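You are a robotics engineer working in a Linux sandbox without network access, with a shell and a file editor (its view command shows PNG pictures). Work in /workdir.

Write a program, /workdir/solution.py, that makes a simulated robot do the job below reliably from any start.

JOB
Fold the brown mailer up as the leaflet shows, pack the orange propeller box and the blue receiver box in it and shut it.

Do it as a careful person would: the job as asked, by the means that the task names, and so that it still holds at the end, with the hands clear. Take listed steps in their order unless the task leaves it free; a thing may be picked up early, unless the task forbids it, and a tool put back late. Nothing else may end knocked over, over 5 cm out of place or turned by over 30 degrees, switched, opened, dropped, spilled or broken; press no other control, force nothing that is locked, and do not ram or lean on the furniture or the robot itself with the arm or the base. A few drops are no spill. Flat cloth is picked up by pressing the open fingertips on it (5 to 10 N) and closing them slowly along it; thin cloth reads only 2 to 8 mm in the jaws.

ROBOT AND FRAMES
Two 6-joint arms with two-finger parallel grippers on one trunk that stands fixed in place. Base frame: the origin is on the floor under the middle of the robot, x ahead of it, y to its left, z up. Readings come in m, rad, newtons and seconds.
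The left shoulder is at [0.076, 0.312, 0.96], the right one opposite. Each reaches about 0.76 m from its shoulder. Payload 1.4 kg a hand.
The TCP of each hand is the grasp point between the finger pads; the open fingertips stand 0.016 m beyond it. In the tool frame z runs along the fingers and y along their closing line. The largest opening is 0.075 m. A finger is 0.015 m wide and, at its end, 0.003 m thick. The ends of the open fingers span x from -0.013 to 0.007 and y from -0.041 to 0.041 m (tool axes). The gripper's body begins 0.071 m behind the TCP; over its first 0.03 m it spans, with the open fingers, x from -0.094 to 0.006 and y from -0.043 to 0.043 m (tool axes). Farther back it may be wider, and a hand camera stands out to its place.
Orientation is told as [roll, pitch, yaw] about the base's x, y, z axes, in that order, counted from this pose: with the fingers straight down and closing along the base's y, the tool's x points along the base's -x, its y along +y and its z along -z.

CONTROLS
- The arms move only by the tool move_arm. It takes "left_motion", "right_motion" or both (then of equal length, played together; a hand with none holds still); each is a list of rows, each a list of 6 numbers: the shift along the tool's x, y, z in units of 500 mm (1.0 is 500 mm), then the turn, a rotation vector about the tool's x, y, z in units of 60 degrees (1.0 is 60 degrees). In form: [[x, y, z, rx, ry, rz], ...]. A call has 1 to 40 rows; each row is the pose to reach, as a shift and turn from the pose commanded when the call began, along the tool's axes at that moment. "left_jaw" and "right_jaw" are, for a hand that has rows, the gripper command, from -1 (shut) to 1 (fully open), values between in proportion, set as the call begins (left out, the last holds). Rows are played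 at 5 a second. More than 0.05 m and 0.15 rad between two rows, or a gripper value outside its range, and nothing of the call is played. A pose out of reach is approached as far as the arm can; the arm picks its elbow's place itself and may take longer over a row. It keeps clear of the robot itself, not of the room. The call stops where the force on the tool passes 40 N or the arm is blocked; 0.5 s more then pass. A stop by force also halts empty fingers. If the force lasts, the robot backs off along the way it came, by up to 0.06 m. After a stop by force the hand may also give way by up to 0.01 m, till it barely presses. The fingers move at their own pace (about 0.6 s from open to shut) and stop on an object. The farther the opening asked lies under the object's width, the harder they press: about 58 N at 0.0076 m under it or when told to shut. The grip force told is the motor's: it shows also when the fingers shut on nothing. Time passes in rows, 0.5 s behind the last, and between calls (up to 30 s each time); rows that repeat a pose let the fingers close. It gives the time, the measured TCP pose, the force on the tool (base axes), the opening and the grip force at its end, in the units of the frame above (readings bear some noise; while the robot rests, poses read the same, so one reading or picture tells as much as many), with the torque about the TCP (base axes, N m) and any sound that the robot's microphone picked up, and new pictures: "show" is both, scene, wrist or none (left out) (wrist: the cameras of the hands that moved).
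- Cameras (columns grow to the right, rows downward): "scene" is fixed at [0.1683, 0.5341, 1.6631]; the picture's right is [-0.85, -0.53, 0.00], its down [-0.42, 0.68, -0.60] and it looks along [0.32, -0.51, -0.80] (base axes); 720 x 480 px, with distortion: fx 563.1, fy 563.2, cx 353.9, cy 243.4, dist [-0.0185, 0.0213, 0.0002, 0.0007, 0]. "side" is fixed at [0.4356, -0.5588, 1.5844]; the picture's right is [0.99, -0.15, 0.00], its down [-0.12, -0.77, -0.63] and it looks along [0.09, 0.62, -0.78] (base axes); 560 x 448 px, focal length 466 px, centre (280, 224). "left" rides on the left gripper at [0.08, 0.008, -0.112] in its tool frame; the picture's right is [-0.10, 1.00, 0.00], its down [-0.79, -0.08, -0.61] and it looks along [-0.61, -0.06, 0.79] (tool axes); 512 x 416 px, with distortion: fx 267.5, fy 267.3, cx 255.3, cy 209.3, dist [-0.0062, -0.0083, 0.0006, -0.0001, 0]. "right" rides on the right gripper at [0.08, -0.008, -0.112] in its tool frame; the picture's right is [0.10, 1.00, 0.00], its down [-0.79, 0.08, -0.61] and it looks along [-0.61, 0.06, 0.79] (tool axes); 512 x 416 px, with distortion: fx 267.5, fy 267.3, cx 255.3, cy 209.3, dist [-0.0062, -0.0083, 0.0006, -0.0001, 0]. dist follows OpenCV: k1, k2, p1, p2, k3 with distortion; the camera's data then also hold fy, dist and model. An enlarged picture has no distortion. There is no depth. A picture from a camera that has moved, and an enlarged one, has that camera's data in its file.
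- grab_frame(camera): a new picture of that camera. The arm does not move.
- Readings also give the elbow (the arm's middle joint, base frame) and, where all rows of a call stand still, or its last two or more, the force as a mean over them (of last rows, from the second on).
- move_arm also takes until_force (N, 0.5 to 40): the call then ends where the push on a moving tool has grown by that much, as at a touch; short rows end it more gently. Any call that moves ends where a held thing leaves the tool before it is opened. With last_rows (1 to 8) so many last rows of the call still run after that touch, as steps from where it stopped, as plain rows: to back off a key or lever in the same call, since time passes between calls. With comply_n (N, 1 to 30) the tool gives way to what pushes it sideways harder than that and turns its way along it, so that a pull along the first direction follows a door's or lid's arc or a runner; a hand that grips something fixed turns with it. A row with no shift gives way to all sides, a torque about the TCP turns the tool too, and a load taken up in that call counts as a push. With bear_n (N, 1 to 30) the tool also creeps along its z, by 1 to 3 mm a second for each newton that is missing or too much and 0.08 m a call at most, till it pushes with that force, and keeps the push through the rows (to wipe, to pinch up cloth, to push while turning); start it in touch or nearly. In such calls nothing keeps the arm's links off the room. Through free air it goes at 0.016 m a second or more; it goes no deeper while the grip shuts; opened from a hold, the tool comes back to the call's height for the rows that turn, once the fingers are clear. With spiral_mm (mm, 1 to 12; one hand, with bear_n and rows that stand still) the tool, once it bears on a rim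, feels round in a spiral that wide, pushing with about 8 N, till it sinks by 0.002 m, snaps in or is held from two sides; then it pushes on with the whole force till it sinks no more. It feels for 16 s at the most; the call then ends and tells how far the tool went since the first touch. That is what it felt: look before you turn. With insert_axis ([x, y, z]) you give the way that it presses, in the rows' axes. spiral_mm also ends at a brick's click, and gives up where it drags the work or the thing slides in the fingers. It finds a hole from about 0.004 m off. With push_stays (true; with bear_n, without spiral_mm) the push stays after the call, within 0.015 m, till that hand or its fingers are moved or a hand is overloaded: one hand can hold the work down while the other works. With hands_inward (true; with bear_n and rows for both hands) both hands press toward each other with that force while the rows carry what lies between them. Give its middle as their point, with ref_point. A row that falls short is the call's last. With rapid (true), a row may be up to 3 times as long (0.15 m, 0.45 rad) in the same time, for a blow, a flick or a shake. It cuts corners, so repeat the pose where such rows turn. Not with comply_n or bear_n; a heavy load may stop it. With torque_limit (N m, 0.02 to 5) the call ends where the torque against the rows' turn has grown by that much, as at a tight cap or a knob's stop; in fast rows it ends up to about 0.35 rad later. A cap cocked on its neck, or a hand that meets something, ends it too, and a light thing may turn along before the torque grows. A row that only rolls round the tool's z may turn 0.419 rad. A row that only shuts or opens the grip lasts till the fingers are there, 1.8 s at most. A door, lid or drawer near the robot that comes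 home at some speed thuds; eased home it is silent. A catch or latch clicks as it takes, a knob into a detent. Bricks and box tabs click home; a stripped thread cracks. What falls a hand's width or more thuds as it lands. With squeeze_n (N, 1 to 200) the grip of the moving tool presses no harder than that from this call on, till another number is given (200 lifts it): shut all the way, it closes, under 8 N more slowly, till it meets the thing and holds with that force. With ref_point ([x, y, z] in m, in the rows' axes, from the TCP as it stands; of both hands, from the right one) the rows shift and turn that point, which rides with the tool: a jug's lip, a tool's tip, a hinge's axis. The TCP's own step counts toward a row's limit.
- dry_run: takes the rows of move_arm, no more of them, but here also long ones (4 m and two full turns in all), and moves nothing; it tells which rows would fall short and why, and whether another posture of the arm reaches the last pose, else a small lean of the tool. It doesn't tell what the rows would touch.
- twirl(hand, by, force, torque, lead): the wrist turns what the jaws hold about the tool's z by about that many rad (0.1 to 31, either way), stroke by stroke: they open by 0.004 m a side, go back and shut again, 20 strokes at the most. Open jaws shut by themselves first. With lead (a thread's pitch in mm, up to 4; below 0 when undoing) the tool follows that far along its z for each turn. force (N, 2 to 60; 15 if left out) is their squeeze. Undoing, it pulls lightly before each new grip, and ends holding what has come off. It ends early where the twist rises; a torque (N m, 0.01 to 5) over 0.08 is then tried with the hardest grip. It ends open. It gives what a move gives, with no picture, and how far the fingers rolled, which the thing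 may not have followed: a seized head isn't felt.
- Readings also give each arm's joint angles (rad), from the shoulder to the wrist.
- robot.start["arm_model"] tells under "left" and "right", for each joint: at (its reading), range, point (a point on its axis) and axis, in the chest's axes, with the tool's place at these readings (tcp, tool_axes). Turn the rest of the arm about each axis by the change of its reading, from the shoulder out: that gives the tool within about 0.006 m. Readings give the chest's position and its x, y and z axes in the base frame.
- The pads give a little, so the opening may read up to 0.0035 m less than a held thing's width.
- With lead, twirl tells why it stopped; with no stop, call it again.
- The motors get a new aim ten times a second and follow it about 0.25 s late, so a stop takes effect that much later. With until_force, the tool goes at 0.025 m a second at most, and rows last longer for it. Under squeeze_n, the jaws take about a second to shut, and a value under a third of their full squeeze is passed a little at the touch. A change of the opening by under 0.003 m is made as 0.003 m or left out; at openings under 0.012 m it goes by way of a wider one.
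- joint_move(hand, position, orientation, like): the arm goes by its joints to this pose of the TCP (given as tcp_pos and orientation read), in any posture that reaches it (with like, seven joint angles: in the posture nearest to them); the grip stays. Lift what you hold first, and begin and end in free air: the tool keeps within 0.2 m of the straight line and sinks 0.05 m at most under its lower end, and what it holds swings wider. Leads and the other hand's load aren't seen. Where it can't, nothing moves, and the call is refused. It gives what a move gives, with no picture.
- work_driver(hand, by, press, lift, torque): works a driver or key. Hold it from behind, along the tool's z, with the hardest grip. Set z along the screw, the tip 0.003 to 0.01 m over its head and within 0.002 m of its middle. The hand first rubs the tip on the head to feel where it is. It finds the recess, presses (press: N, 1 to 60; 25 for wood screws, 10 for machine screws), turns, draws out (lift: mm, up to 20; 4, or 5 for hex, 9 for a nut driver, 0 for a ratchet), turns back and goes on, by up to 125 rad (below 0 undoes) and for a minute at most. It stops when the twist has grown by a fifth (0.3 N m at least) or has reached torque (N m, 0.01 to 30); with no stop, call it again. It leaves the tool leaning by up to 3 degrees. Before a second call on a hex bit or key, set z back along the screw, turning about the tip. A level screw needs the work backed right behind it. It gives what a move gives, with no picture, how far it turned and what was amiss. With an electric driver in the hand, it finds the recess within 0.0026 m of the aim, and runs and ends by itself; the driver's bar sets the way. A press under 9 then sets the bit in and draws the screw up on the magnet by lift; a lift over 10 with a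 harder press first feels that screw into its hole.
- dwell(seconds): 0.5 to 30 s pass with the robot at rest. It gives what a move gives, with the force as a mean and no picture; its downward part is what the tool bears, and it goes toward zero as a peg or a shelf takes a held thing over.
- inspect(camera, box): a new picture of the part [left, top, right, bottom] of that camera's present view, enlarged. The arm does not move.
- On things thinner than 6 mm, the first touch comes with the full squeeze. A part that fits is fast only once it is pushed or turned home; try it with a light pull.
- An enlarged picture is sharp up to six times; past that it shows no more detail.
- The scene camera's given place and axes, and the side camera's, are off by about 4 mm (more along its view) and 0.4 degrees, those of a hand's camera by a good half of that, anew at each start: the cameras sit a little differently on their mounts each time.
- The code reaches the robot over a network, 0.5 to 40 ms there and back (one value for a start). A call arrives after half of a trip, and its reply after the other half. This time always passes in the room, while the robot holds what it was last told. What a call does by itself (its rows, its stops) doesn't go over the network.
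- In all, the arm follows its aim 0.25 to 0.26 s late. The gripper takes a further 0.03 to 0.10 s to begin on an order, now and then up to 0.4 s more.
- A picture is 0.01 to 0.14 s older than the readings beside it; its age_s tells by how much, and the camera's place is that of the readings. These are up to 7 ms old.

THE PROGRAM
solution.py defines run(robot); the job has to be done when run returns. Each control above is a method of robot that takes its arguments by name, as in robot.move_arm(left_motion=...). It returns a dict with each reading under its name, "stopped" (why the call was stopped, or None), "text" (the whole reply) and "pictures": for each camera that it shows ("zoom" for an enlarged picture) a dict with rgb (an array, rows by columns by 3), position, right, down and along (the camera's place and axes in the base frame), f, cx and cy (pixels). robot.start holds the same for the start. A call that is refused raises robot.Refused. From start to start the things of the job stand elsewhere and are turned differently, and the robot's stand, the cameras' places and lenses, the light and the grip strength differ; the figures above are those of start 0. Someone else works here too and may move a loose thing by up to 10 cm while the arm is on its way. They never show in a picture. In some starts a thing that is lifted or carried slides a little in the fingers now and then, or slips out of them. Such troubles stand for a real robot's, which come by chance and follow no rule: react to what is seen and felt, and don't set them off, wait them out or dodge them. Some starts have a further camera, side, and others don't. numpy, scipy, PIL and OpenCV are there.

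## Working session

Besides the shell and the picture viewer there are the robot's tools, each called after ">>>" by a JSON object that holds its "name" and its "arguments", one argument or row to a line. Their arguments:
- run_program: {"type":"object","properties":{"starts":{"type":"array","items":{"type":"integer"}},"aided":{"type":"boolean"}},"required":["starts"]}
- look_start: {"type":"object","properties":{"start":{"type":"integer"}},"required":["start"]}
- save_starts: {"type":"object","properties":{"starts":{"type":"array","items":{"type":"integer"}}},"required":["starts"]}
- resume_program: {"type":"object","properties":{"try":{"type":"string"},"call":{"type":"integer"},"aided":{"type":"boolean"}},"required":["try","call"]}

Start 0 reads:
time_s: 0.0
left_tcp_pos: [0.2445, 0.485, 0.9759]
left_orientation: [0.01, 0.004, 0.003]
left_force: [0.8, 0.2, -0.7]
left_moment: [0.03, 0.0, 0.02]
left_grip_width: 0.075
left_finger_force: 0.0
left_joint angles: [-0.675, 0.08, 0.0, 1.759, 1.299, 1.581, -0.672]
left_elbow: [0.092, 0.3258, 1.2228]
right_tcp_pos: [0.3213, -0.0929, 0.9509]
right_orientation: [0.0, -0.002, 0.002]
right_force: [0.0, 0.1, 0.2]
right_moment: [0.0, 0.01, 0.02]
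right_grip_width: 0.075
right_finger_force: 0.1
right_joint angles: [0.597, 0.374, 0.0, 1.492, 1.272, 1.573, 0.595]
right_elbow: [0.1563, -0.234, 1.2061]
chest position: [-0.0001, 0.0001, 0.96]
chest axes: [[1.0, 0.0004, 0.0], [-0.0004, 1.0, 0.0], [0.0, 0.0, 1.0]]
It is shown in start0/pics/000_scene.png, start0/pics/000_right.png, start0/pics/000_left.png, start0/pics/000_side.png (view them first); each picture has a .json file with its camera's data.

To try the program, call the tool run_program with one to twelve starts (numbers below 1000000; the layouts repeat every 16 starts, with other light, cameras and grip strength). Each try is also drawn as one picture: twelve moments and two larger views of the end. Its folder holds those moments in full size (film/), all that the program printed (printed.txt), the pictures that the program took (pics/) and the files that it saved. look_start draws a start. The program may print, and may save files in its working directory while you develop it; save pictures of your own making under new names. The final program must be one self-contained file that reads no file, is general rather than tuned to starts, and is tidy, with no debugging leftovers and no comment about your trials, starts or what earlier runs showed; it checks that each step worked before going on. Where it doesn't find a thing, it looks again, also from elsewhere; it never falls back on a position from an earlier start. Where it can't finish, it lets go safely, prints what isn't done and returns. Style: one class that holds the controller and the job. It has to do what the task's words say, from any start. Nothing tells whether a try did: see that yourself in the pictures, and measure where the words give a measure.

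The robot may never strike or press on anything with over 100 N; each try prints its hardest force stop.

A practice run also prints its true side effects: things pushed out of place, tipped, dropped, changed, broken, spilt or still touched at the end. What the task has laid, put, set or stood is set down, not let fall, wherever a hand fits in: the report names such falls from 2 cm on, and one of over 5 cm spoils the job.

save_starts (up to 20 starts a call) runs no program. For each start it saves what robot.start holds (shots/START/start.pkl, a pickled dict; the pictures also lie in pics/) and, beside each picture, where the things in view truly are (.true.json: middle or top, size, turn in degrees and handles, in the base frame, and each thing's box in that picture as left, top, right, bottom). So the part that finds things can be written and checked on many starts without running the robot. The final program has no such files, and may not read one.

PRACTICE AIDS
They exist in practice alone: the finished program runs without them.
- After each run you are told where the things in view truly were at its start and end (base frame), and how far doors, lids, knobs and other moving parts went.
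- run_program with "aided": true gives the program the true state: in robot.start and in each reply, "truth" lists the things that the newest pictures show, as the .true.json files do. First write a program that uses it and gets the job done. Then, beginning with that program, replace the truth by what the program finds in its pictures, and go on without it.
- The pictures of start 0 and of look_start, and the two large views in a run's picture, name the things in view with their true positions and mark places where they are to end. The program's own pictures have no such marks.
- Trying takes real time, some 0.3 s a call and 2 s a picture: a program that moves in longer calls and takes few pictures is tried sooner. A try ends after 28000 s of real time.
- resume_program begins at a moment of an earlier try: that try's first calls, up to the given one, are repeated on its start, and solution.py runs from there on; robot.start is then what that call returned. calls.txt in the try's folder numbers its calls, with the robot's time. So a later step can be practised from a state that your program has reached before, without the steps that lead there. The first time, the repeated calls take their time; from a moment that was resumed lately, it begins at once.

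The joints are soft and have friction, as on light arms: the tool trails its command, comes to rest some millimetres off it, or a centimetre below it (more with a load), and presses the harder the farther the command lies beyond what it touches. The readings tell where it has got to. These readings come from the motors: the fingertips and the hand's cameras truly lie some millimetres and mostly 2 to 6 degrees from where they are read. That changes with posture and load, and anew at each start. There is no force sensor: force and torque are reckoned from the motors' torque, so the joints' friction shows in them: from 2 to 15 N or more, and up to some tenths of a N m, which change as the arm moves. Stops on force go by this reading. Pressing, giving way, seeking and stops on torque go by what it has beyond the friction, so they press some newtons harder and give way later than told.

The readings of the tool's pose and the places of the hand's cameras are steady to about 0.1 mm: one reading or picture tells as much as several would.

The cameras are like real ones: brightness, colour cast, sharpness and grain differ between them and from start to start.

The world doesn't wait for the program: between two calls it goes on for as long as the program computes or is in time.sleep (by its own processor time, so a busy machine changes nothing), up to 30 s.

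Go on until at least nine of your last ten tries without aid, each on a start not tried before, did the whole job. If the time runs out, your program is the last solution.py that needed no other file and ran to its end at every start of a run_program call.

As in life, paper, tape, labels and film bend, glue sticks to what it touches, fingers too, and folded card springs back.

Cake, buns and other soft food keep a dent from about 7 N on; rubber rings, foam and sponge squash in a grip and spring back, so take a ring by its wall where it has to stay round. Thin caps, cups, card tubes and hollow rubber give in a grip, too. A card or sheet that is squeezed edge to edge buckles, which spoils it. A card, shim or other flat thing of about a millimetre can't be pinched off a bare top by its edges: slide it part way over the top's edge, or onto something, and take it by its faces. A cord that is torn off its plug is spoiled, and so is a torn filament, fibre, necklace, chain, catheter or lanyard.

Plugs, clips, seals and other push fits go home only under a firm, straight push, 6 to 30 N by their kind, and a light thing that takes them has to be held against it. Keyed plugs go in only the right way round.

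```bash
cd /workdir; ls -laR . | head -50; for f in start0/pics/*.json; do echo $f; cat $f; echo; done; nproc; free -g; python3 --version
```

```text
.:
total 16
drwxr-xr-x  4 agent agent 4096 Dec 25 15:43 .
drwxr-xr-x 22 root  root  4096 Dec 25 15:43 ..
drwxr-xr-x  2 agent agent 4096 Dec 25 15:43 pics
drwxr-xr-x  3 agent agent 4096 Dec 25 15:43 start0

./pics:
total 8
drwxr-xr-x 2 agent agent 4096 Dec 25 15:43 .
drwxr-xr-x 4 agent agent 4096 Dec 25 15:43 ..

./start0:
total 12
drwxr-xr-x 3 agent agent 4096 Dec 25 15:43 .
drwxr-xr-x 4 agent agent 4096 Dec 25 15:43 ..
drwxr-xr-x 2 agent agent 4096 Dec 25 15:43 pics

./start0/pics:
total 1636
drwxr-xr-x 2 agent agent   4096 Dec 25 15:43 .
drwxr-xr-x 3 agent agent   4096 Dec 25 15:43 ..
-rw-r--r-- 1 agent agent    279 Jan  1  1970 000_left.json
-rw-r--r-- 1 agent agent 330516 Jan  1  1970 000_left.png
-rw-r--r-- 1 agent agent    279 Jan  1  1970 000_right.json
-rw-r--r-- 1 agent agent 337995 Jan  1  1970 000_right.png
-rw-r--r-- 1 agent agent    277 Jan  1  1970 000_scene.json
-rw-r--r-- 1 agent agent 559211 Jan  1  1970 000_scene.png
-rw-r--r-- 1 agent agent    196 Jan  1  1970 000_side.json
-rw-r--r-- 1 agent agent 416456 Jan  1  1970 000_side.png
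start0/pics/000_left.json
{"position": [0.1655, 0.4918, 1.0872], "right": [0.0939, 0.9955, 0.0094], "down": [0.7893, -0.0802, 0.6088], "along": [0.6068, -0.0497, -0.7933], "f": 267.5, "cx": 255.3, "cy": 209.3, "fy": 267.3, "dist": [-0.0062, -0.0083, 0.0006, -0.0001, 0], "model": "radial", "age_s": 0.047}
start0/pics/000_right.json
{"position": [0.2426, -0.1004, 1.0625], "right": [-0.1009, 0.9949, -0.0007], "down": [0.7858, 0.0801, 0.6134], "along": [0.6103, 0.0614, -0.7898], "f": 267.5, "cx": 255.3, "cy": 209.3, "fy": 267.3, "dist": [-0.0062, -0.0083, 0.0006, -0.0001, 0], "model": "radial", "age_s": 0.02}
start0/pics/000_scene.json
{"position": [0.1683, 0.5341, 1.6631], "right": [-0.8479, -0.5301, 0.0], "down": [-0.4231, 0.6768, -0.6024], "along": [0.3193, -0.5108, -0.7982], "f": 563.1, "cx": 353.9, "cy": 243.4, "fy": 563.2, "dist": [-0.0185, 0.0213, 0.0002, 0.0007, 0], "model": "radial", "age_s": 0.078}
start0/pics/000_side.json
{"position": [0.4356, -0.5588, 1.5844], "right": [0.989, -0.1478, 0.0], "down": [-0.1151, -0.77, -0.6276], "along": [0.0928, 0.6207, -0.7785], "f": 466.0, "cx": 280.0, "cy": 224.0, "age_s": 0.054}
2
               total        used        free      shared  buff/cache   available
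Mem:               3           0           3           0           0           3
Swap:              0           0           0
Python 3.13.15
```

View /workdir/start0/pics/000_scene.png

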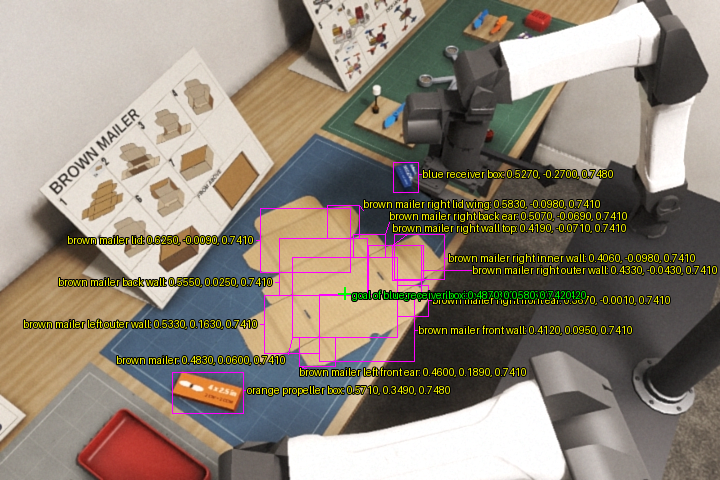

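View /workdir/start0/pics/000_side.png

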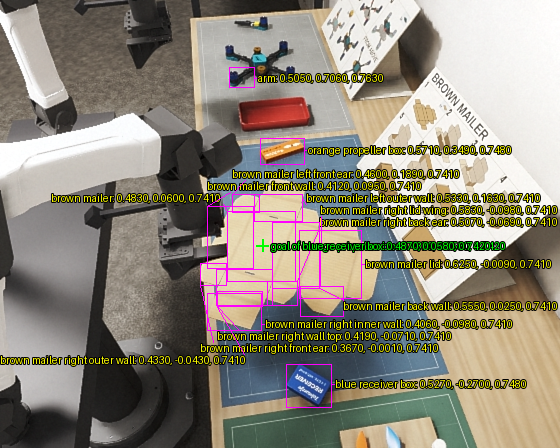

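View /workdir/start0/pics/000_left.png

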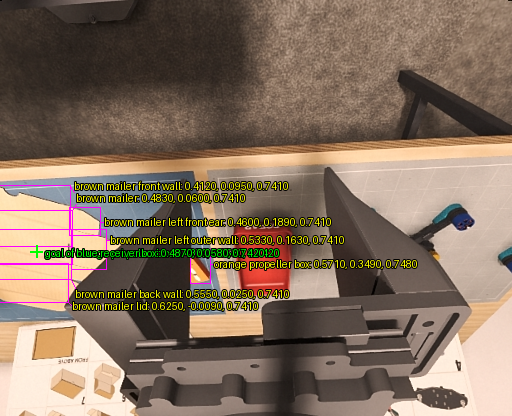

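View /workdir/start0/pics/000_right.png

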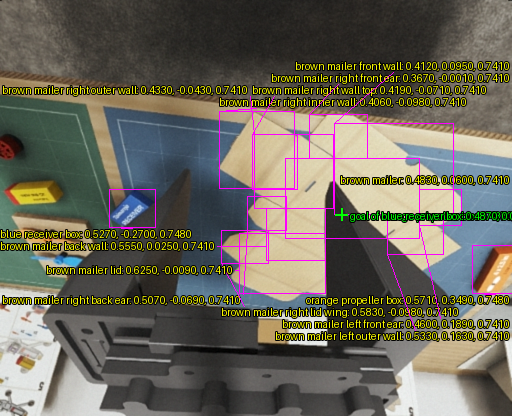

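>>> {"name": "save_starts", "arguments": {
  "starts": [0,1,2,3,4,5,6,7,8,9,10,11,12,13,14,15]
}}

```text
shots/0: start.pkl, pics/000_scene.true.json, pics/000_right.true.json, pics/000_left.true.json, pics/000_side.true.json
shots/1: start.pkl, pics/000_scene.true.json, pics/000_right.true.json, pics/000_left.true.json, pics/000_side.true.json
shots/2: start.pkl, pics/000_scene.true.json, pics/000_right.true.json, pics/000_left.true.json, pics/000_side.true.json
shots/3: start.pkl, pics/000_scene.true.json, pics/000_right.true.json, pics/000_left.true.json, pics/000_side.true.json
shots/4: start.pkl, pics/000_scene.true.json, pics/000_right.true.json, pics/000_left.true.json, pics/000_side.true.json
shots/5: start.pkl, pics/000_scene.true.json, pics/000_right.true.json, pics/000_left.true.json, pics/000_side.true.json
shots/6: start.pkl, pics/000_scene.true.json, pics/000_right.true.json, pics/000_left.true.json, pics/000_side.true.json
shots/7: start.pkl, pics/000_scene.true.json, pics/000_right.true.json, pics/000_left.true.json, pics/000_side.true.json
shots/8: start.pkl, pics/000_scene.true.json, pics/000_right.true.json, pics/000_left.true.json, pics/000_side.true.json
shots/9: start.pkl, pics/000_scene.true.json, pics/000_right.true.json, pics/000_left.true.json, pics/000_side.true.json
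shots/10: start.pkl, pics/000_scene.true.json, pics/000_right.true.json, pics/000_left.true.json, pics/000_side.true.json
shots/11: start.pkl, pics/000_scene.true.json, pics/000_right.true.json, pics/000_left.true.json, pics/000_side.true.json
shots/12: start.pkl, pics/000_scene.true.json, pics/000_right.true.json, pics/000_left.true.json, pics/000_side.true.json
shots/13: start.pkl, pics/000_scene.true.json, pics/000_right.true.json, pics/000_left.true.json, pics/000_side.true.json
shots/14: start.pkl, pics/000_scene.true.json, pics/000_right.true.json, pics/000_left.true.json, pics/000_side.true.json
shots/15: start.pkl, pics/000_scene.true.json, pics/000_right.true.json, pics/000_left.true.json, pics/000_side.true.json
```

```bash
cd /workdir; ls -R shots/0; cat shots/0/pics/000_scene.true.json; python3 -c "
import pickle
s=pickle.load(open('shots/0/start.pkl','rb'))
for k,v in s.items():
    if k=='pictures':
        for c,p in v.items(): print(c,{a:(b if a!='rgb' else b.shape) for a,b in p.items()})
    else: print(k,v)
"
```

```text
shots/0:
pics
start.pkl

shots/0/pics:
000_left.json
000_left.png
000_left.true.json
000_right.json
000_right.png
000_right.true.json
000_scene.json
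000_scene.png
000_scene.true.json
000_side.json
000_side.png
000_side.true.json
{"time_s": 0.0, "things": [{"name": "brown mailer", "centre": [0.483, 0.06, 0.741], "size": [0.171, 0.102, 0.002], "yaw": -116.0, "tilt": 0, "foot_top_z": [0.74, 0.742], "box": [292, 257, 397, 337]}, {"name": "orange propeller box", "centre": [0.571, 0.349, 0.748], "size": [0.11, 0.038, 0.017], "yaw": -163.0, "tilt": 0, "foot_top_z": [0.74, 0.757], "box": [172, 372, 243, 413]}, {"name": "brown mailer inside", "top": [0.487, 0.058, 0.742], "size": [0.132, 0.076], "yaw": -116.0}, {"name": "blue receiver box", "centre": [0.527, -0.27, 0.748], "size": [0.066, 0.046, 0.017], "yaw": 140.0, "tilt": 0, "foot_top_z": [0.74, 0.757], "box": [393, 162, 418, 192]}, {"name": "brown mailer right inner wall", "centre": [0.406, -0.098, 0.741], "handles": [[0.397, -0.116, 0.741]], "moves": "turns", "axis": [-0.9, 0.44, 0.0], "pivot": [0.418, -0.073, 0.741], "now": -0.0, "shut_open": [90.0, 0.0], "box": [394, 234, 444, 279]}, {"name": "brown mailer right wall top", "centre": [0.419, -0.071, 0.741], "moves": "turns", "axis": [-0.9, 0.44, 0.0], "pivot": [0.42, -0.068, 0.741], "now": -0.0, "shut_open": [90.0, 0.0], "box": [392, 245, 423, 280]}, {"name": "brown mailer right front ear", "centre": [0.367, -0.001, 0.741], "handles": [[0.363, -0.017, 0.741]], "moves": "turns", "axis": [-0.9, 0.44, 0.0], "pivot": [0.375, 0.02, 0.741], "now": -0.0, "shut_open": [90.0, 0.0], "box": [397, 285, 428, 316]}, {"name": "brown mailer right outer wall", "centre": [0.433, -0.043, 0.741], "moves": "turns", "axis": [-0.9, 0.44, 0.0], "pivot": [0.445, -0.017, 0.741], "now": -0.0, "shut_open": [90.0, 0.0], "box": [368, 245, 421, 294]}, {"name": "brown mailer right back ear", "centre": [0.507, -0.069, 0.741], "handles": [[0.496, -0.082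, 0.741]], "moves": "turns", "axis": [-0.9, 0.44, 0.0], "pivot": [0.518, -0.05, 0.741], "now": 0.0, "shut_open": [90.0, 0.0], "box": [353, 234, 385, 257]}, {"name": "brown mailer front wall", "centre": [0.412, 0.095, 0.741], "moves": "turns", "axis": [0.44, 0.9, 0.0], "pivot": [0.437, 0.082, 0.741], "now": 0.0, "shut_open": [90.0, 0.0], "box": [319, 294, 414, 361]}, {"name": "brown mailer right lid wing", "centre": [0.583, -0.098, 0.741], "handles": [[0.583, -0.121, 0.741]], "moves": "turns", "axis": [-0.9, 0.44, 0.0], "pivot": [0.59, -0.079, 0.741], "now": 0.0, "shut_open": [90.0, 0.0], "box": [327, 205, 359, 238]}, {"name": "brown mailer back wall", "centre": [0.555, 0.025, 0.741], "moves": "turns", "axis": [-0.44, -0.9, 0.0], "pivot": [0.529, 0.038, 0.741], "now": -0.0, "shut_open": [90.0, 0.0], "box": [279, 238, 367, 295]}, {"name": "brown mailer left front ear", "centre": [0.46, 0.189, 0.741], "handles": [[0.47, 0.202, 0.741]], "moves": "turns", "axis": [0.9, -0.44, 0.0], "pivot": [0.448, 0.17, 0.741], "now": -0.0, "shut_open": [90.0, 0.0], "box": [299, 337, 335, 366]}, {"name": "brown mailer lid", "centre": [0.625, -0.009, 0.741], "moves": "turns", "axis": [-0.44, -0.9, 0.0], "pivot": [0.58, 0.013, 0.741], "now": -0.0, "shut_open": [90.0, 0.0], "box": [260, 208, 350, 272]}, {"name": "arm", "centre": [0.505, 0.706, 0.763], "size": [0.119, 0.03, 0.046], "yaw": -140.0, "tilt": 0, "foot_top_z": [0.74, 0.786]}, {"name": "brown mailer left outer wall", "centre": [0.533, 0.163, 0.741], "moves": "turns", "axis": [0.9, -0.44, 0.0], "pivot": [0.521, 0.137, 0.741], "now": -0.0, "shut_open": [90.0, 0.0], "box": [264, 295, 319, 353]}]}stopped None
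text time_s: 0.0
left_tcp_pos: [0.2445, 0.485, 0.9759]
left_orientation: [0.01, 0.004, 0.003]
left_force: [0.8, 0.2, -0.7]
left_moment: [0.03, 0.0, 0.02]
left_grip_width: 0.075
left_finger_force: 0.0
left_joint angles: [-0.675, 0.08, 0.0, 1.759, 1.299, 1.581, -0.672]
left_elbow: [0.092, 0.3258, 1.2228]
right_tcp_pos: [0.3213, -0.0929, 0.9509]
right_orientation: [0.0, -0.002, 0.002]
right_force: [0.0, 0.1, 0.2]
right_moment: [0.0, 0.01, 0.02]
right_grip_width: 0.075
right_finger_force: 0.1
right_joint angles: [0.597, 0.374, 0.0, 1.492, 1.272, 1.573, 0.595]
right_elbow: [0.1563, -0.234, 1.2061]
chest position: [-0.0001, 0.0001, 0.96]
chest axes: [[1.0, 0.0004, 0.0], [-0.0004, 1.0, 0.0], [0.0, 0.0, 1.0]]
time_s 0.0
left_tcp_pos [0.2445, 0.485, 0.9759]
left_orientation [0.01, 0.004, 0.003]
left_force [0.8, 0.2, -0.7]
left_moment [0.03, 0.0, 0.02]
left_grip_width 0.075
left_finger_force 0.0
left_joint angles [-0.675, 0.08, 0.0, 1.759, 1.299, 1.581, -0.672]
left_elbow [0.092, 0.3258, 1.2228]
right_tcp_pos [0.3213, -0.0929, 0.9509]
right_orientation [0.0, -0.002, 0.002]
right_force [0.0, 0.1, 0.2]
right_moment [0.0, 0.01, 0.02]
right_grip_width 0.075
right_finger_force 0.1
right_joint angles [0.597, 0.374, 0.0, 1.492, 1.272, 1.573, 0.595]
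right_elbow [0.1563, -0.234, 1.2061]
chest position [-0.0001, 0.0001, 0.96]
chest axes [[1.0, 0.0004, 0.0], [-0.0004, 1.0, 0.0], [0.0, 0.0, 1.0]]
scene {'position': array([0.1683, 0.5341, 1.6631]), 'right': array([-0.8479, -0.5301,  0.    ]), 'down': array([-0.4231,  0.6768, -0.6024]), 'along': array([ 0.3193, -0.5108, -0.7982]), 'f': 563.1, 'cx': 353.9, 'cy': 243.4, 'fy': 563.2, 'dist': array([-0.0185,  0.0213,  0.0002,  0.0007,  0.    ]), 'model': 'radial', 'age_s': 0.078, 'rgb': (480, 720, 3)}
right {'position': array([ 0.2426, -0.1004,  1.0625]), 'right': array([-1.009e-01,  9.949e-01, -7.000e-04]), 'down': array([0.7858, 0.0801, 0.6134]), 'along': array([ 0.6103,  0.0614, -0.7898]), 'f': 267.5, 'cx': 255.3, 'cy': 209.3, 'fy': 267.3, 'dist': array([-0.0062, -0.0083,  0.0006, -0.0001,  0.    ]), 'model': 'radial', 'age_s': 0.02, 'rgb': (416, 512, 3)}
left {'position': array([0.1655, 0.4918, 1.0872]), 'right': array([0.0939, 0.9955, 0.0094]), 'down': array([ 0.7893, -0.0802,  0.6088]), 'along': array([ 0.6068, -0.0497, -0.7933]), 'f': 267.5, 'cx': 255.3, 'cy': 209.3, 'fy': 267.3, 'dist': array([-0.0062, -0.0083,  0.0006, -0.0001,  0.    ]), 'model': 'radial', 'age_s': 0.047, 'rgb': (416, 512, 3)}
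side {'position': array([ 0.4356, -0.5588,  1.5844]), 'right': array([ 0.989 , -0.1478,  0.    ]), 'down': array([-0.1151, -0.77  , -0.6276]), 'along': array([ 0.0928,  0.6207, -0.7785]), 'f': 466.0, 'cx': 280.0, 'cy': 224.0, 'age_s': 0.054, 'rgb': (448, 560, 3)}
arm_model {'left': {'at': [-0.67474, 0.07976, 0.0, 1.75947, 1.29818, 1.58074, -0.67248], 'range': [[-2.58309, 3.01942], [-1.53589, 2.05949], [0.0, 0.0], [0.03491, 3.05433], [-1.53589, 1.53589], [0.03491, 3.10669], [-2.05949, 2.05949]], 'point': [[0.06, 0.3, -0.0409], [0.0756, 0.3125, 0.0], [0.0756, 0.3125, 0.0], [0.0921, 0.3256, 0.2632], [0.289, 0.4831, 0.256], [0.32, 0.508, 0.1822], [0.2891, 0.4837, 0.1467]], 'axis': [[0.0, 0.0, -1.0], [-0.6247, 0.7809, 0.0], [0.0, 0.0, 0.0], [-0.6247, 0.7809, 0.0], [-0.6247, 0.7809, 0.0], [0.7809, 0.6246, 0.0042], [0.0029, -0.0103, 0.9999]], 'slides': [False, False, False, False, False, False, False], 'tcp': [0.2447, 0.4849, 0.0159], 'tool_axes': [[-1.0, -0.0023, 0.0029], [-0.0022, 0.9999, 0.0103], [-0.0029, 0.0103, -0.9999]]}, 'right': {'at': [0.59638, 0.3742, 0.0, 1.49278, 1.27287, 1.57202, 0.59446], 'range': [[-2.58309, 3.01942], [-1.53589, 2.05949], [0.0, 0.0], [0.03491, 3.05433], [-1.53589, 1.53589], [0.03491, 3.10669], [-2.05949, 2.05949]], 'point': [[0.06, -0.3, -0.0409], [0.0765, -0.2887, 0.0], [0.0765, -0.2887, 0.0], [0.1564, -0.2346, 0.2457], [0.3648, -0.0931, 0.2316], [0.3976, -0.0709, 0.1577], [0.365, -0.0931, 0.1223]], 'axis': [[0.0, 0.0, 1.0], [-0.5616, 0.8274, 0.0], [0.0, 0.0, 0.0], [-0.5616, 0.8274, 0.0], [-0.5616, 0.8274, 0.0], [-0.8274, -0.5616, -0.0017], [0.0021, -0.0001, -1.0]], 'slides': [False, False, False, False, False, False, False], 'tcp': [0.3212, -0.0932, -0.0088], 'tool_axes': [[-1.0, -0.0019, -0.0021], [-0.0019, 1.0, -0.0001], [0.0021, -0.0001, -1.0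]]}}
```

```bash
cd /workdir; mkdir -p v; python3 -c "
import json,pickle,numpy as np
from PIL import Image
for i in range(16):
    s=pickle.load(open(f'shots/{i}/start.pkl','rb'))
    th={}
    for c in s['pictures']:
        for t in json.load(open(f'shots/{i}/pics/000_{c}.true.json'))['things']: th[t['name']]=t
    print(i,list(s['pictures']), s['left_tcp_pos'],s['right_tcp_pos'], s['chest position'], s['chest axes'][0], s['pictures']['scene']['position'])
    for n,t in th.items():
        if 'size' in t: print('    ',n,t.get('centre',t.get('top')),t['size'],t['yaw'],t.get('foot_top_z'))
ims=[Image.fromarray(pickle.load(open(f'shots/{i}/start.pkl','rb'))['pictures']['scene']['rgb']) for i in range(16)]
for k in range(2):
  W=Image.new('RGB',(720*2,480*4))
  for j in range(8): W.paste(ims[k*8+j],(j%2*720,j//2*480))
  W.save(f'v/all{k}.png')
"
```

```text
0 ['scene', 'right', 'left', 'side'] [0.2445, 0.485, 0.9759] [0.3213, -0.0929, 0.9509] [-0.0001, 0.0001, 0.96] [1.0, 0.0004, 0.0] [0.1683 0.5341 1.6631]
     brown mailer [0.483, 0.06, 0.741] [0.171, 0.102, 0.002] -116.0 [0.74, 0.742]
     orange propeller box [0.571, 0.349, 0.748] [0.11, 0.038, 0.017] -163.0 [0.74, 0.757]
     brown mailer inside [0.487, 0.058, 0.742] [0.132, 0.076] -116.0 None
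     blue receiver box [0.527, -0.27, 0.748] [0.066, 0.046, 0.017] 140.0 [0.74, 0.757]
     arm [0.505, 0.706, 0.763] [0.119, 0.03, 0.046] -140.0 [0.74, 0.786]
1 ['scene', 'right', 'left', 'side'] [0.2681, 0.0506, 1.0048] [0.2926, -0.1596, 0.9916] [0.0001, -0.0, 0.9599] [1.0, 0.0, 0.0] [ 0.014  -0.7049  1.3287]
     brown mailer [0.324, -0.042, 0.741] [0.171, 0.102, 0.002] -89.0 [0.74, 0.742]
     orange propeller box [0.477, 0.256, 0.748] [0.11, 0.038, 0.017] -166.0 [0.74, 0.757]
     brown mailer inside [0.328, -0.042, 0.742] [0.132, 0.076] -89.0 None
     blue receiver box [0.359, -0.35, 0.748] [0.066, 0.046, 0.017] -15.0 [0.74, 0.757]
2 ['scene', 'right', 'left', 'side'] [0.3572, 0.4851, 0.9517] [0.2359, -0.489, 1.0021] [0.0001, 0.0001, 0.9599] [1.0, 0.0, 0.0] [ 0.7463 -0.7655  1.4258]
     brown mailer [0.392, -0.06, 0.741] [0.171, 0.102, 0.002] -84.0 [0.74, 0.742]
     orange propeller box [0.579, 0.179, 0.748] [0.11, 0.038, 0.017] 143.0 [0.74, 0.757]
     brown mailer inside [0.396, -0.06, 0.742] [0.132, 0.076] -84.0 None
     blue receiver box [0.53, -0.328, 0.748] [0.066, 0.046, 0.017] -76.0 [0.74, 0.757]
     arm [0.512, 0.645, 0.763] [0.119, 0.03, 0.046] 40.0 [0.74, 0.786]
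     gold thumb nut [0.459, 0.654, 0.768] [0.025, 0.025, 0.016] -90.0 [0.76, 0.776]
     top deck [0.459, 0.6, 0.766] [0.132, 0.056, 0.018] -90.0 [0.757, 0.775]
     carbon bottom plate [0.459, 0.6, 0.754] [0.134, 0.066, 0.028] -90.0 [0.74, 0.768]
     scrap tray [0.469, 0.345, 0.755] [0.1, 0.19, 0.03] -90.0 [0.74, 0.77]
     quadcopter motor [0.334, -0.635, 0.754] [0.028, 0.028, 0.029] -50.0 [0.74, 0.769]
     yellow flight battery [0.409, -0.565, 0.75] [0.07, 0.026, 0.021] -78.0 [0.74, 0.761]
3 ['scene', 'right', 'left', 'side'] [0.3315, 0.5189, 0.9517] [0.3085, -0.1288, 1.0083] [-0.0, 0.0001, 0.96] [1.0, 0.0004, 0.0] [0.614  0.5702 1.6496]
     brown mailer [0.299, 0.006, 0.741] [0.171, 0.102, 0.002] -110.0 [0.74, 0.742]
     orange propeller box [0.519, 0.227, 0.748] [0.11, 0.038, 0.017] 118.0 [0.74, 0.757]
     brown mailer inside [0.302, 0.005, 0.742] [0.132, 0.076] -110.0 None
     blue receiver box [0.321, -0.282, 0.748] [0.066, 0.046, 0.017] 29.0 [0.74, 0.757]
     scrap tray [0.369, 0.495, 0.755] [0.1, 0.19, 0.03] -90.0 [0.74, 0.77]
     gold thumb nut [0.359, 0.696, 0.768] [0.025, 0.025, 0.016] -90.0 [0.76, 0.776]
     arm [0.412, 0.705, 0.763] [0.119, 0.03, 0.046] -40.0 [0.74, 0.786]
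     top deck [0.359, 0.75, 0.766] [0.132, 0.056, 0.018] -90.0 [0.757, 0.775]
4 ['scene', 'right', 'left', 'side'] [0.2729, 0.4433, 0.9831] [0.3081, -0.5478, 0.9521] [0.0001, -0.0001, 0.9601] [1.0, 0.0, 0.0] [ 0.6201 -0.8163  1.511 ]
     brown mailer [0.464, -0.021, 0.741] [0.171, 0.102, 0.002] -173.0 [0.74, 0.742]
     orange propeller box [0.525, 0.203, 0.748] [0.11, 0.038, 0.017] 83.0 [0.74, 0.757]
     brown mailer inside [0.465, -0.025, 0.742] [0.132, 0.076] -173.0 None
     blue receiver box [0.522, -0.341, 0.748] [0.066, 0.046, 0.017] 143.0 [0.74, 0.757]
     quadcopter motor [0.334, -0.585, 0.754] [0.028, 0.028, 0.029] -50.0 [0.74, 0.769]
     yellow flight battery [0.409, -0.515, 0.75] [0.07, 0.026, 0.021] -78.0 [0.74, 0.761]
     orange propeller [0.489, -0.515, 0.768] [0.102, 0.019, 0.009] -95.0 [0.764, 0.773]
     arm [0.406, 0.605, 0.763] [0.119, 0.03, 0.046] -140.0 [0.74, 0.786]
     blue propeller [0.544, -0.515, 0.768] [0.102, 0.019, 0.009] -92.0 [0.764, 0.773]
     scrap tray [0.469, 0.395, 0.755] [0.1, 0.19, 0.03] -90.0 [0.74, 0.77]
     long peg board [0.544, -0.515, 0.755] [0.12, 0.16, 0.031] -90.0 [0.74, 0.771]
     gold thumb nut [0.459, 0.596, 0.768] [0.025, 0.025, 0.016] -90.0 [0.76, 0.776]
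     white aerial [0.599, -0.515, 0.79] [0.018, 0.018, 0.071] -90.0 [0.755, 0.826]
     quadcopter frame [0.469, -0.756, 0.76] [0.192, 0.198, 0.041] -90.0 [0.74, 0.781]
     top deck [0.459, 0.65, 0.766] [0.132, 0.056, 0.018] -90.0 [0.757, 0.775]
5 ['scene', 'right', 'left', 'side'] [0.3065, 0.1294, 1.0005] [0.3439, -0.5037, 0.9521] [-0.0001, 0.0001, 0.96] [1.0, 0.0004, 0.0] [0.0703 0.5964 1.4271]
     brown mailer [0.447, 0.033, 0.741] [0.171, 0.102, 0.002] 57.0 [0.74, 0.742]
     orange propeller box [0.423, 0.302, 0.748] [0.11, 0.038, 0.017] -111.0 [0.74, 0.757]
     brown mailer inside [0.443, 0.035, 0.742] [0.132, 0.076] 57.0 None
     blue receiver box [0.594, -0.22, 0.748] [0.066, 0.046, 0.017] -137.0 [0.74, 0.757]
     yellow flight battery [0.359, -0.465, 0.75] [0.07, 0.026, 0.021] -78.0 [0.74, 0.761]
     orange propeller [0.439, -0.465, 0.768] [0.102, 0.019, 0.009] -95.0 [0.764, 0.773]
     quadcopter motor [0.284, -0.47, 0.754] [0.028, 0.028, 0.029] 30.0 [0.74, 0.769]
     blue propeller [0.494, -0.465, 0.768] [0.102, 0.019, 0.009] -92.0 [0.764, 0.773]
     white aerial [0.549, -0.465, 0.79] [0.018, 0.018, 0.071] -90.0 [0.755, 0.826]
     long peg board [0.494, -0.465, 0.755] [0.12, 0.16, 0.031] -90.0 [0.74, 0.771]
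6 ['scene', 'right', 'left', 'side'] [0.3077, 0.1298, 0.9513] [0.2596, -0.4644, 0.9836] [0.0001, -0.0001, 0.9601] [1.0, 0.0, 0.0] [0.2207 0.6113 1.4865]
     brown mailer [0.424, -0.001, 0.741] [0.171, 0.102, 0.002] -61.0 [0.74, 0.742]
     orange propeller box [0.375, 0.277, 0.748] [0.11, 0.038, 0.017] 63.0 [0.74, 0.757]
     brown mailer inside [0.427, 0.001, 0.742] [0.132, 0.076] -61.0 None
     blue receiver box [0.571, -0.301, 0.748] [0.066, 0.046, 0.017] -44.0 [0.74, 0.757]
     quadcopter motor [0.284, -0.535, 0.754] [0.028, 0.028, 0.029] -50.0 [0.74, 0.769]
     yellow flight battery [0.359, -0.465, 0.75] [0.07, 0.026, 0.021] -78.0 [0.74, 0.761]
     orange propeller [0.439, -0.465, 0.768] [0.102, 0.019, 0.009] -95.0 [0.764, 0.773]
7 ['scene', 'right', 'left', 'side'] [0.3378, 0.5121, 0.9525] [0.3581, -0.1658, 0.9525] [-0.0001, 0.0001, 0.96] [1.0, 0.0, 0.0] [0.7098 0.6205 1.5599]
     brown mailer [0.337, 0.014, 0.741] [0.171, 0.102, 0.002] 175.0 [0.74, 0.742]
     orange propeller box [0.365, 0.201, 0.748] [0.11, 0.038, 0.017] -11.0 [0.74, 0.757]
     brown mailer inside [0.337, 0.01, 0.742] [0.132, 0.076] 175.0 None
     blue receiver box [0.405, -0.324, 0.748] [0.066, 0.046, 0.017] 57.0 [0.74, 0.757]
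     scrap tray [0.369, 0.445, 0.755] [0.1, 0.19, 0.03] -90.0 [0.74, 0.77]
     gold thumb nut [0.359, 0.646, 0.768] [0.025, 0.025, 0.016] -90.0 [0.76, 0.776]
     arm [0.412, 0.655, 0.763] [0.119, 0.03, 0.046] -40.0 [0.74, 0.786]
     top deck [0.359, 0.7, 0.766] [0.132, 0.056, 0.018] -90.0 [0.757, 0.775]
8 ['scene', 'right', 'left', 'side'] [0.2657, 0.066, 0.9793] [0.3632, -0.2248, 0.9523] [-0.0, 0.0001, 0.96] [1.0, 0.0, 0.0] [0.1687 0.556  1.5119]
     brown mailer [0.391, -0.023, 0.741] [0.171, 0.102, 0.002] -159.0 [0.74, 0.742]
     orange propeller box [0.323, 0.196, 0.748] [0.11, 0.038, 0.017] 96.0 [0.74, 0.757]
     brown mailer inside [0.393, -0.027, 0.742] [0.132, 0.076] -159.0 None
     blue receiver box [0.336, -0.42, 0.748] [0.066, 0.046, 0.017] 20.0 [0.74, 0.757]
9 ['scene', 'right', 'left', 'side'] [0.2738, 0.0097, 0.9511] [0.379, -0.3061, 0.9512] [0.0001, -0.0, 0.9599] [1.0, 0.0, 0.0] [0.2964 0.5308 1.4499]
     brown mailer [0.463, -0.127, 0.741] [0.171, 0.102, 0.002] -128.0 [0.74, 0.742]
     orange propeller box [0.339, 0.097, 0.748] [0.11, 0.038, 0.017] -4.0 [0.74, 0.757]
     brown mailer inside [0.466, -0.129, 0.742] [0.132, 0.076] -128.0 None
     blue receiver box [0.401, -0.369, 0.748] [0.066, 0.046, 0.017] 176.0 [0.74, 0.757]
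     yellow flight battery [0.409, -0.565, 0.75] [0.07, 0.026, 0.021] -78.0 [0.74, 0.761]
     quadcopter motor [0.334, -0.57, 0.754] [0.028, 0.028, 0.029] 30.0 [0.74, 0.769]
10 ['scene', 'right', 'left', 'side'] [0.3306, 0.5202, 0.9514] [0.325, -0.5318, 0.953] [-0.0, 0.0002, 0.9599] [1.0, 0.0, 0.0] [ 0.3074 -0.7094  1.6042]
     brown mailer [0.472, -0.019, 0.741] [0.171, 0.102, 0.002] -93.0 [0.74, 0.742]
     orange propeller box [0.538, 0.252, 0.748] [0.11, 0.038, 0.017] 76.0 [0.74, 0.757]
     brown mailer inside [0.476, -0.019, 0.742] [0.132, 0.076] -93.0 None
     blue receiver box [0.565, -0.236, 0.748] [0.066, 0.046, 0.017] -60.0 [0.74, 0.757]
     quadcopter motor [0.384, -0.42, 0.754] [0.028, 0.028, 0.029] 30.0 [0.74, 0.769]
     yellow flight battery [0.459, -0.415, 0.75] [0.07, 0.026, 0.021] -78.0 [0.74, 0.761]
     scrap tray [0.519, 0.495, 0.755] [0.1, 0.19, 0.03] -90.0 [0.74, 0.77]
     arm [0.456, 0.705, 0.763] [0.119, 0.03, 0.046] -140.0 [0.74, 0.786]
     orange propeller [0.539, -0.415, 0.768] [0.102, 0.019, 0.009] -95.0 [0.764, 0.773]
     quadcopter frame [0.519, -0.656, 0.76] [0.192, 0.198, 0.041] -90.0 [0.74, 0.781]
     gold thumb nut [0.509, 0.696, 0.768] [0.025, 0.025, 0.016] -90.0 [0.76, 0.776]
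     blue propeller [0.594, -0.415, 0.768] [0.102, 0.019, 0.009] -92.0 [0.764, 0.773]
     top deck [0.509, 0.75, 0.766] [0.132, 0.056, 0.018] -90.0 [0.757, 0.775]
     carbon bottom plate [0.509, 0.75, 0.754] [0.134, 0.066, 0.028] -90.0 [0.74, 0.768]
     long peg board [0.594, -0.415, 0.755] [0.12, 0.16, 0.031] -90.0 [0.74, 0.771]
11 ['scene', 'right', 'left', 'side'] [0.2958, 0.4066, 1.0003] [0.3372, -0.2653, 0.9512] [-0.0001, 0.0001, 0.96] [1.0, 0.0, 0.0] [0.6368 0.6273 1.5067]
     brown mailer [0.299, -0.056, 0.741] [0.171, 0.102, 0.002] -106.0 [0.74, 0.742]
     orange propeller box [0.447, 0.141, 0.748] [0.11, 0.038, 0.017] 97.0 [0.74, 0.757]
     brown mailer inside [0.303, -0.057, 0.742] [0.132, 0.076] -106.0 None
     blue receiver box [0.309, -0.406, 0.748] [0.066, 0.046, 0.017] 24.0 [0.74, 0.757]
     scrap tray [0.369, 0.395, 0.755] [0.1, 0.19, 0.03] -90.0 [0.74, 0.77]
     arm [0.306, 0.605, 0.763] [0.119, 0.03, 0.046] -140.0 [0.74, 0.786]
     gold thumb nut [0.359, 0.596, 0.768] [0.025, 0.025, 0.016] -90.0 [0.76, 0.776]
     orange propeller [0.389, -0.515, 0.768] [0.102, 0.019, 0.009] -95.0 [0.764, 0.773]
12 ['scene', 'right', 'left', 'side'] [0.3291, 0.2184, 0.9515] [0.2798, -0.4346, 1.0075] [-0.0, 0.0001, 0.96] [1.0, 0.0004, 0.0] [0.2776 0.6515 1.4794]
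     brown mailer [0.35, 0.031, 0.741] [0.171, 0.102, 0.002] -78.0 [0.74, 0.742]
     orange propeller box [0.373, 0.308, 0.748] [0.11, 0.038, 0.017] 120.0 [0.74, 0.757]
     brown mailer inside [0.353, 0.032, 0.742] [0.132, 0.076] -78.0 None
     blue receiver box [0.541, -0.143, 0.748] [0.066, 0.046, 0.017] -100.0 [0.74, 0.757]
     quadcopter motor [0.284, -0.485, 0.754] [0.028, 0.028, 0.029] -50.0 [0.74, 0.769]
     yellow flight battery [0.359, -0.415, 0.75] [0.07, 0.026, 0.021] -78.0 [0.74, 0.761]
     orange propeller [0.439, -0.415, 0.768] [0.102, 0.019, 0.009] -95.0 [0.764, 0.773]
13 ['scene', 'right', 'left', 'side'] [0.2741, 0.0012, 0.952] [0.3077, -0.2923, 1.0199] [0.0001, 0.0001, 0.9599] [1.0, 0.0, 0.0] [ 0.1955 -0.7772  1.4394]
     brown mailer [0.464, -0.135, 0.741] [0.171, 0.102, 0.002] -177.0 [0.74, 0.742]
     orange propeller box [0.356, 0.14, 0.748] [0.11, 0.038, 0.017] -14.0 [0.74, 0.757]
     brown mailer inside [0.464, -0.139, 0.742] [0.132, 0.076] -177.0 None
     blue receiver box [0.31, -0.366, 0.748] [0.066, 0.046, 0.017] 97.0 [0.74, 0.757]
14 ['scene', 'right', 'left', 'side'] [0.2966, 0.3997, 0.9714] [0.2543, -0.5919, 0.9516] [0.0, -0.0002, 0.96] [1.0, 0.0, 0.0] [ 0.1841 -0.5873  1.7257]
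     brown mailer [0.47, -0.167, 0.741] [0.171, 0.102, 0.002] -105.0 [0.74, 0.742]
     orange propeller box [0.652, 0.103, 0.748] [0.11, 0.038, 0.017] 27.0 [0.74, 0.757]
     brown mailer inside [0.474, -0.168, 0.742] [0.132, 0.076] -105.0 None
     blue receiver box [0.472, -0.34, 0.75] [0.066, 0.046, 0.017] 26.0 [0.742, 0.759]
     quadcopter motor [0.384, -0.635, 0.754] [0.028, 0.028, 0.029] -50.0 [0.74, 0.769]
     yellow flight battery [0.459, -0.565, 0.75] [0.07, 0.026, 0.021] -78.0 [0.74, 0.761]
     arm [0.456, 0.645, 0.763] [0.119, 0.03, 0.046] 140.0 [0.74, 0.786]
     scrap tray [0.519, 0.345, 0.755] [0.1, 0.19, 0.03] -90.0 [0.74, 0.77]
     gold thumb nut [0.509, 0.546, 0.768] [0.025, 0.025, 0.016] -90.0 [0.76, 0.776]
     orange propeller [0.539, -0.565, 0.768] [0.102, 0.019, 0.009] -95.0 [0.764, 0.773]
     top deck [0.509, 0.6, 0.766] [0.132, 0.056, 0.018] -90.0 [0.757, 0.775]
     carbon bottom plate [0.509, 0.6, 0.754] [0.134, 0.066, 0.028] -90.0 [0.74, 0.768]
     blue propeller [0.594, -0.565, 0.768] [0.102, 0.019, 0.009] -92.0 [0.764, 0.773]
15 ['scene', 'right', 'left', 'side'] [0.2443, 0.4852, 0.9821] [0.2682, -0.0567, 1.003] [-0.0001, 0.0, 0.96] [1.0, 0.0, 0.0] [-0.0621 -0.8404  1.5325]
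     brown mailer [0.451, 0.067, 0.741] [0.171, 0.102, 0.002] -89.0 [0.74, 0.742]
     orange propeller box [0.656, 0.296, 0.748] [0.11, 0.038, 0.017] -115.0 [0.74, 0.757]
     brown mailer inside [0.455, 0.067, 0.742] [0.132, 0.076] -89.0 None
     blue receiver box [0.52, -0.239, 0.748] [0.066, 0.046, 0.017] 134.0 [0.74, 0.757]
     arm [0.456, 0.655, 0.763] [0.119, 0.03, 0.046] -140.0 [0.74, 0.786]
     scrap tray [0.519, 0.445, 0.755] [0.1, 0.19, 0.03] -90.0 [0.74, 0.77]
```

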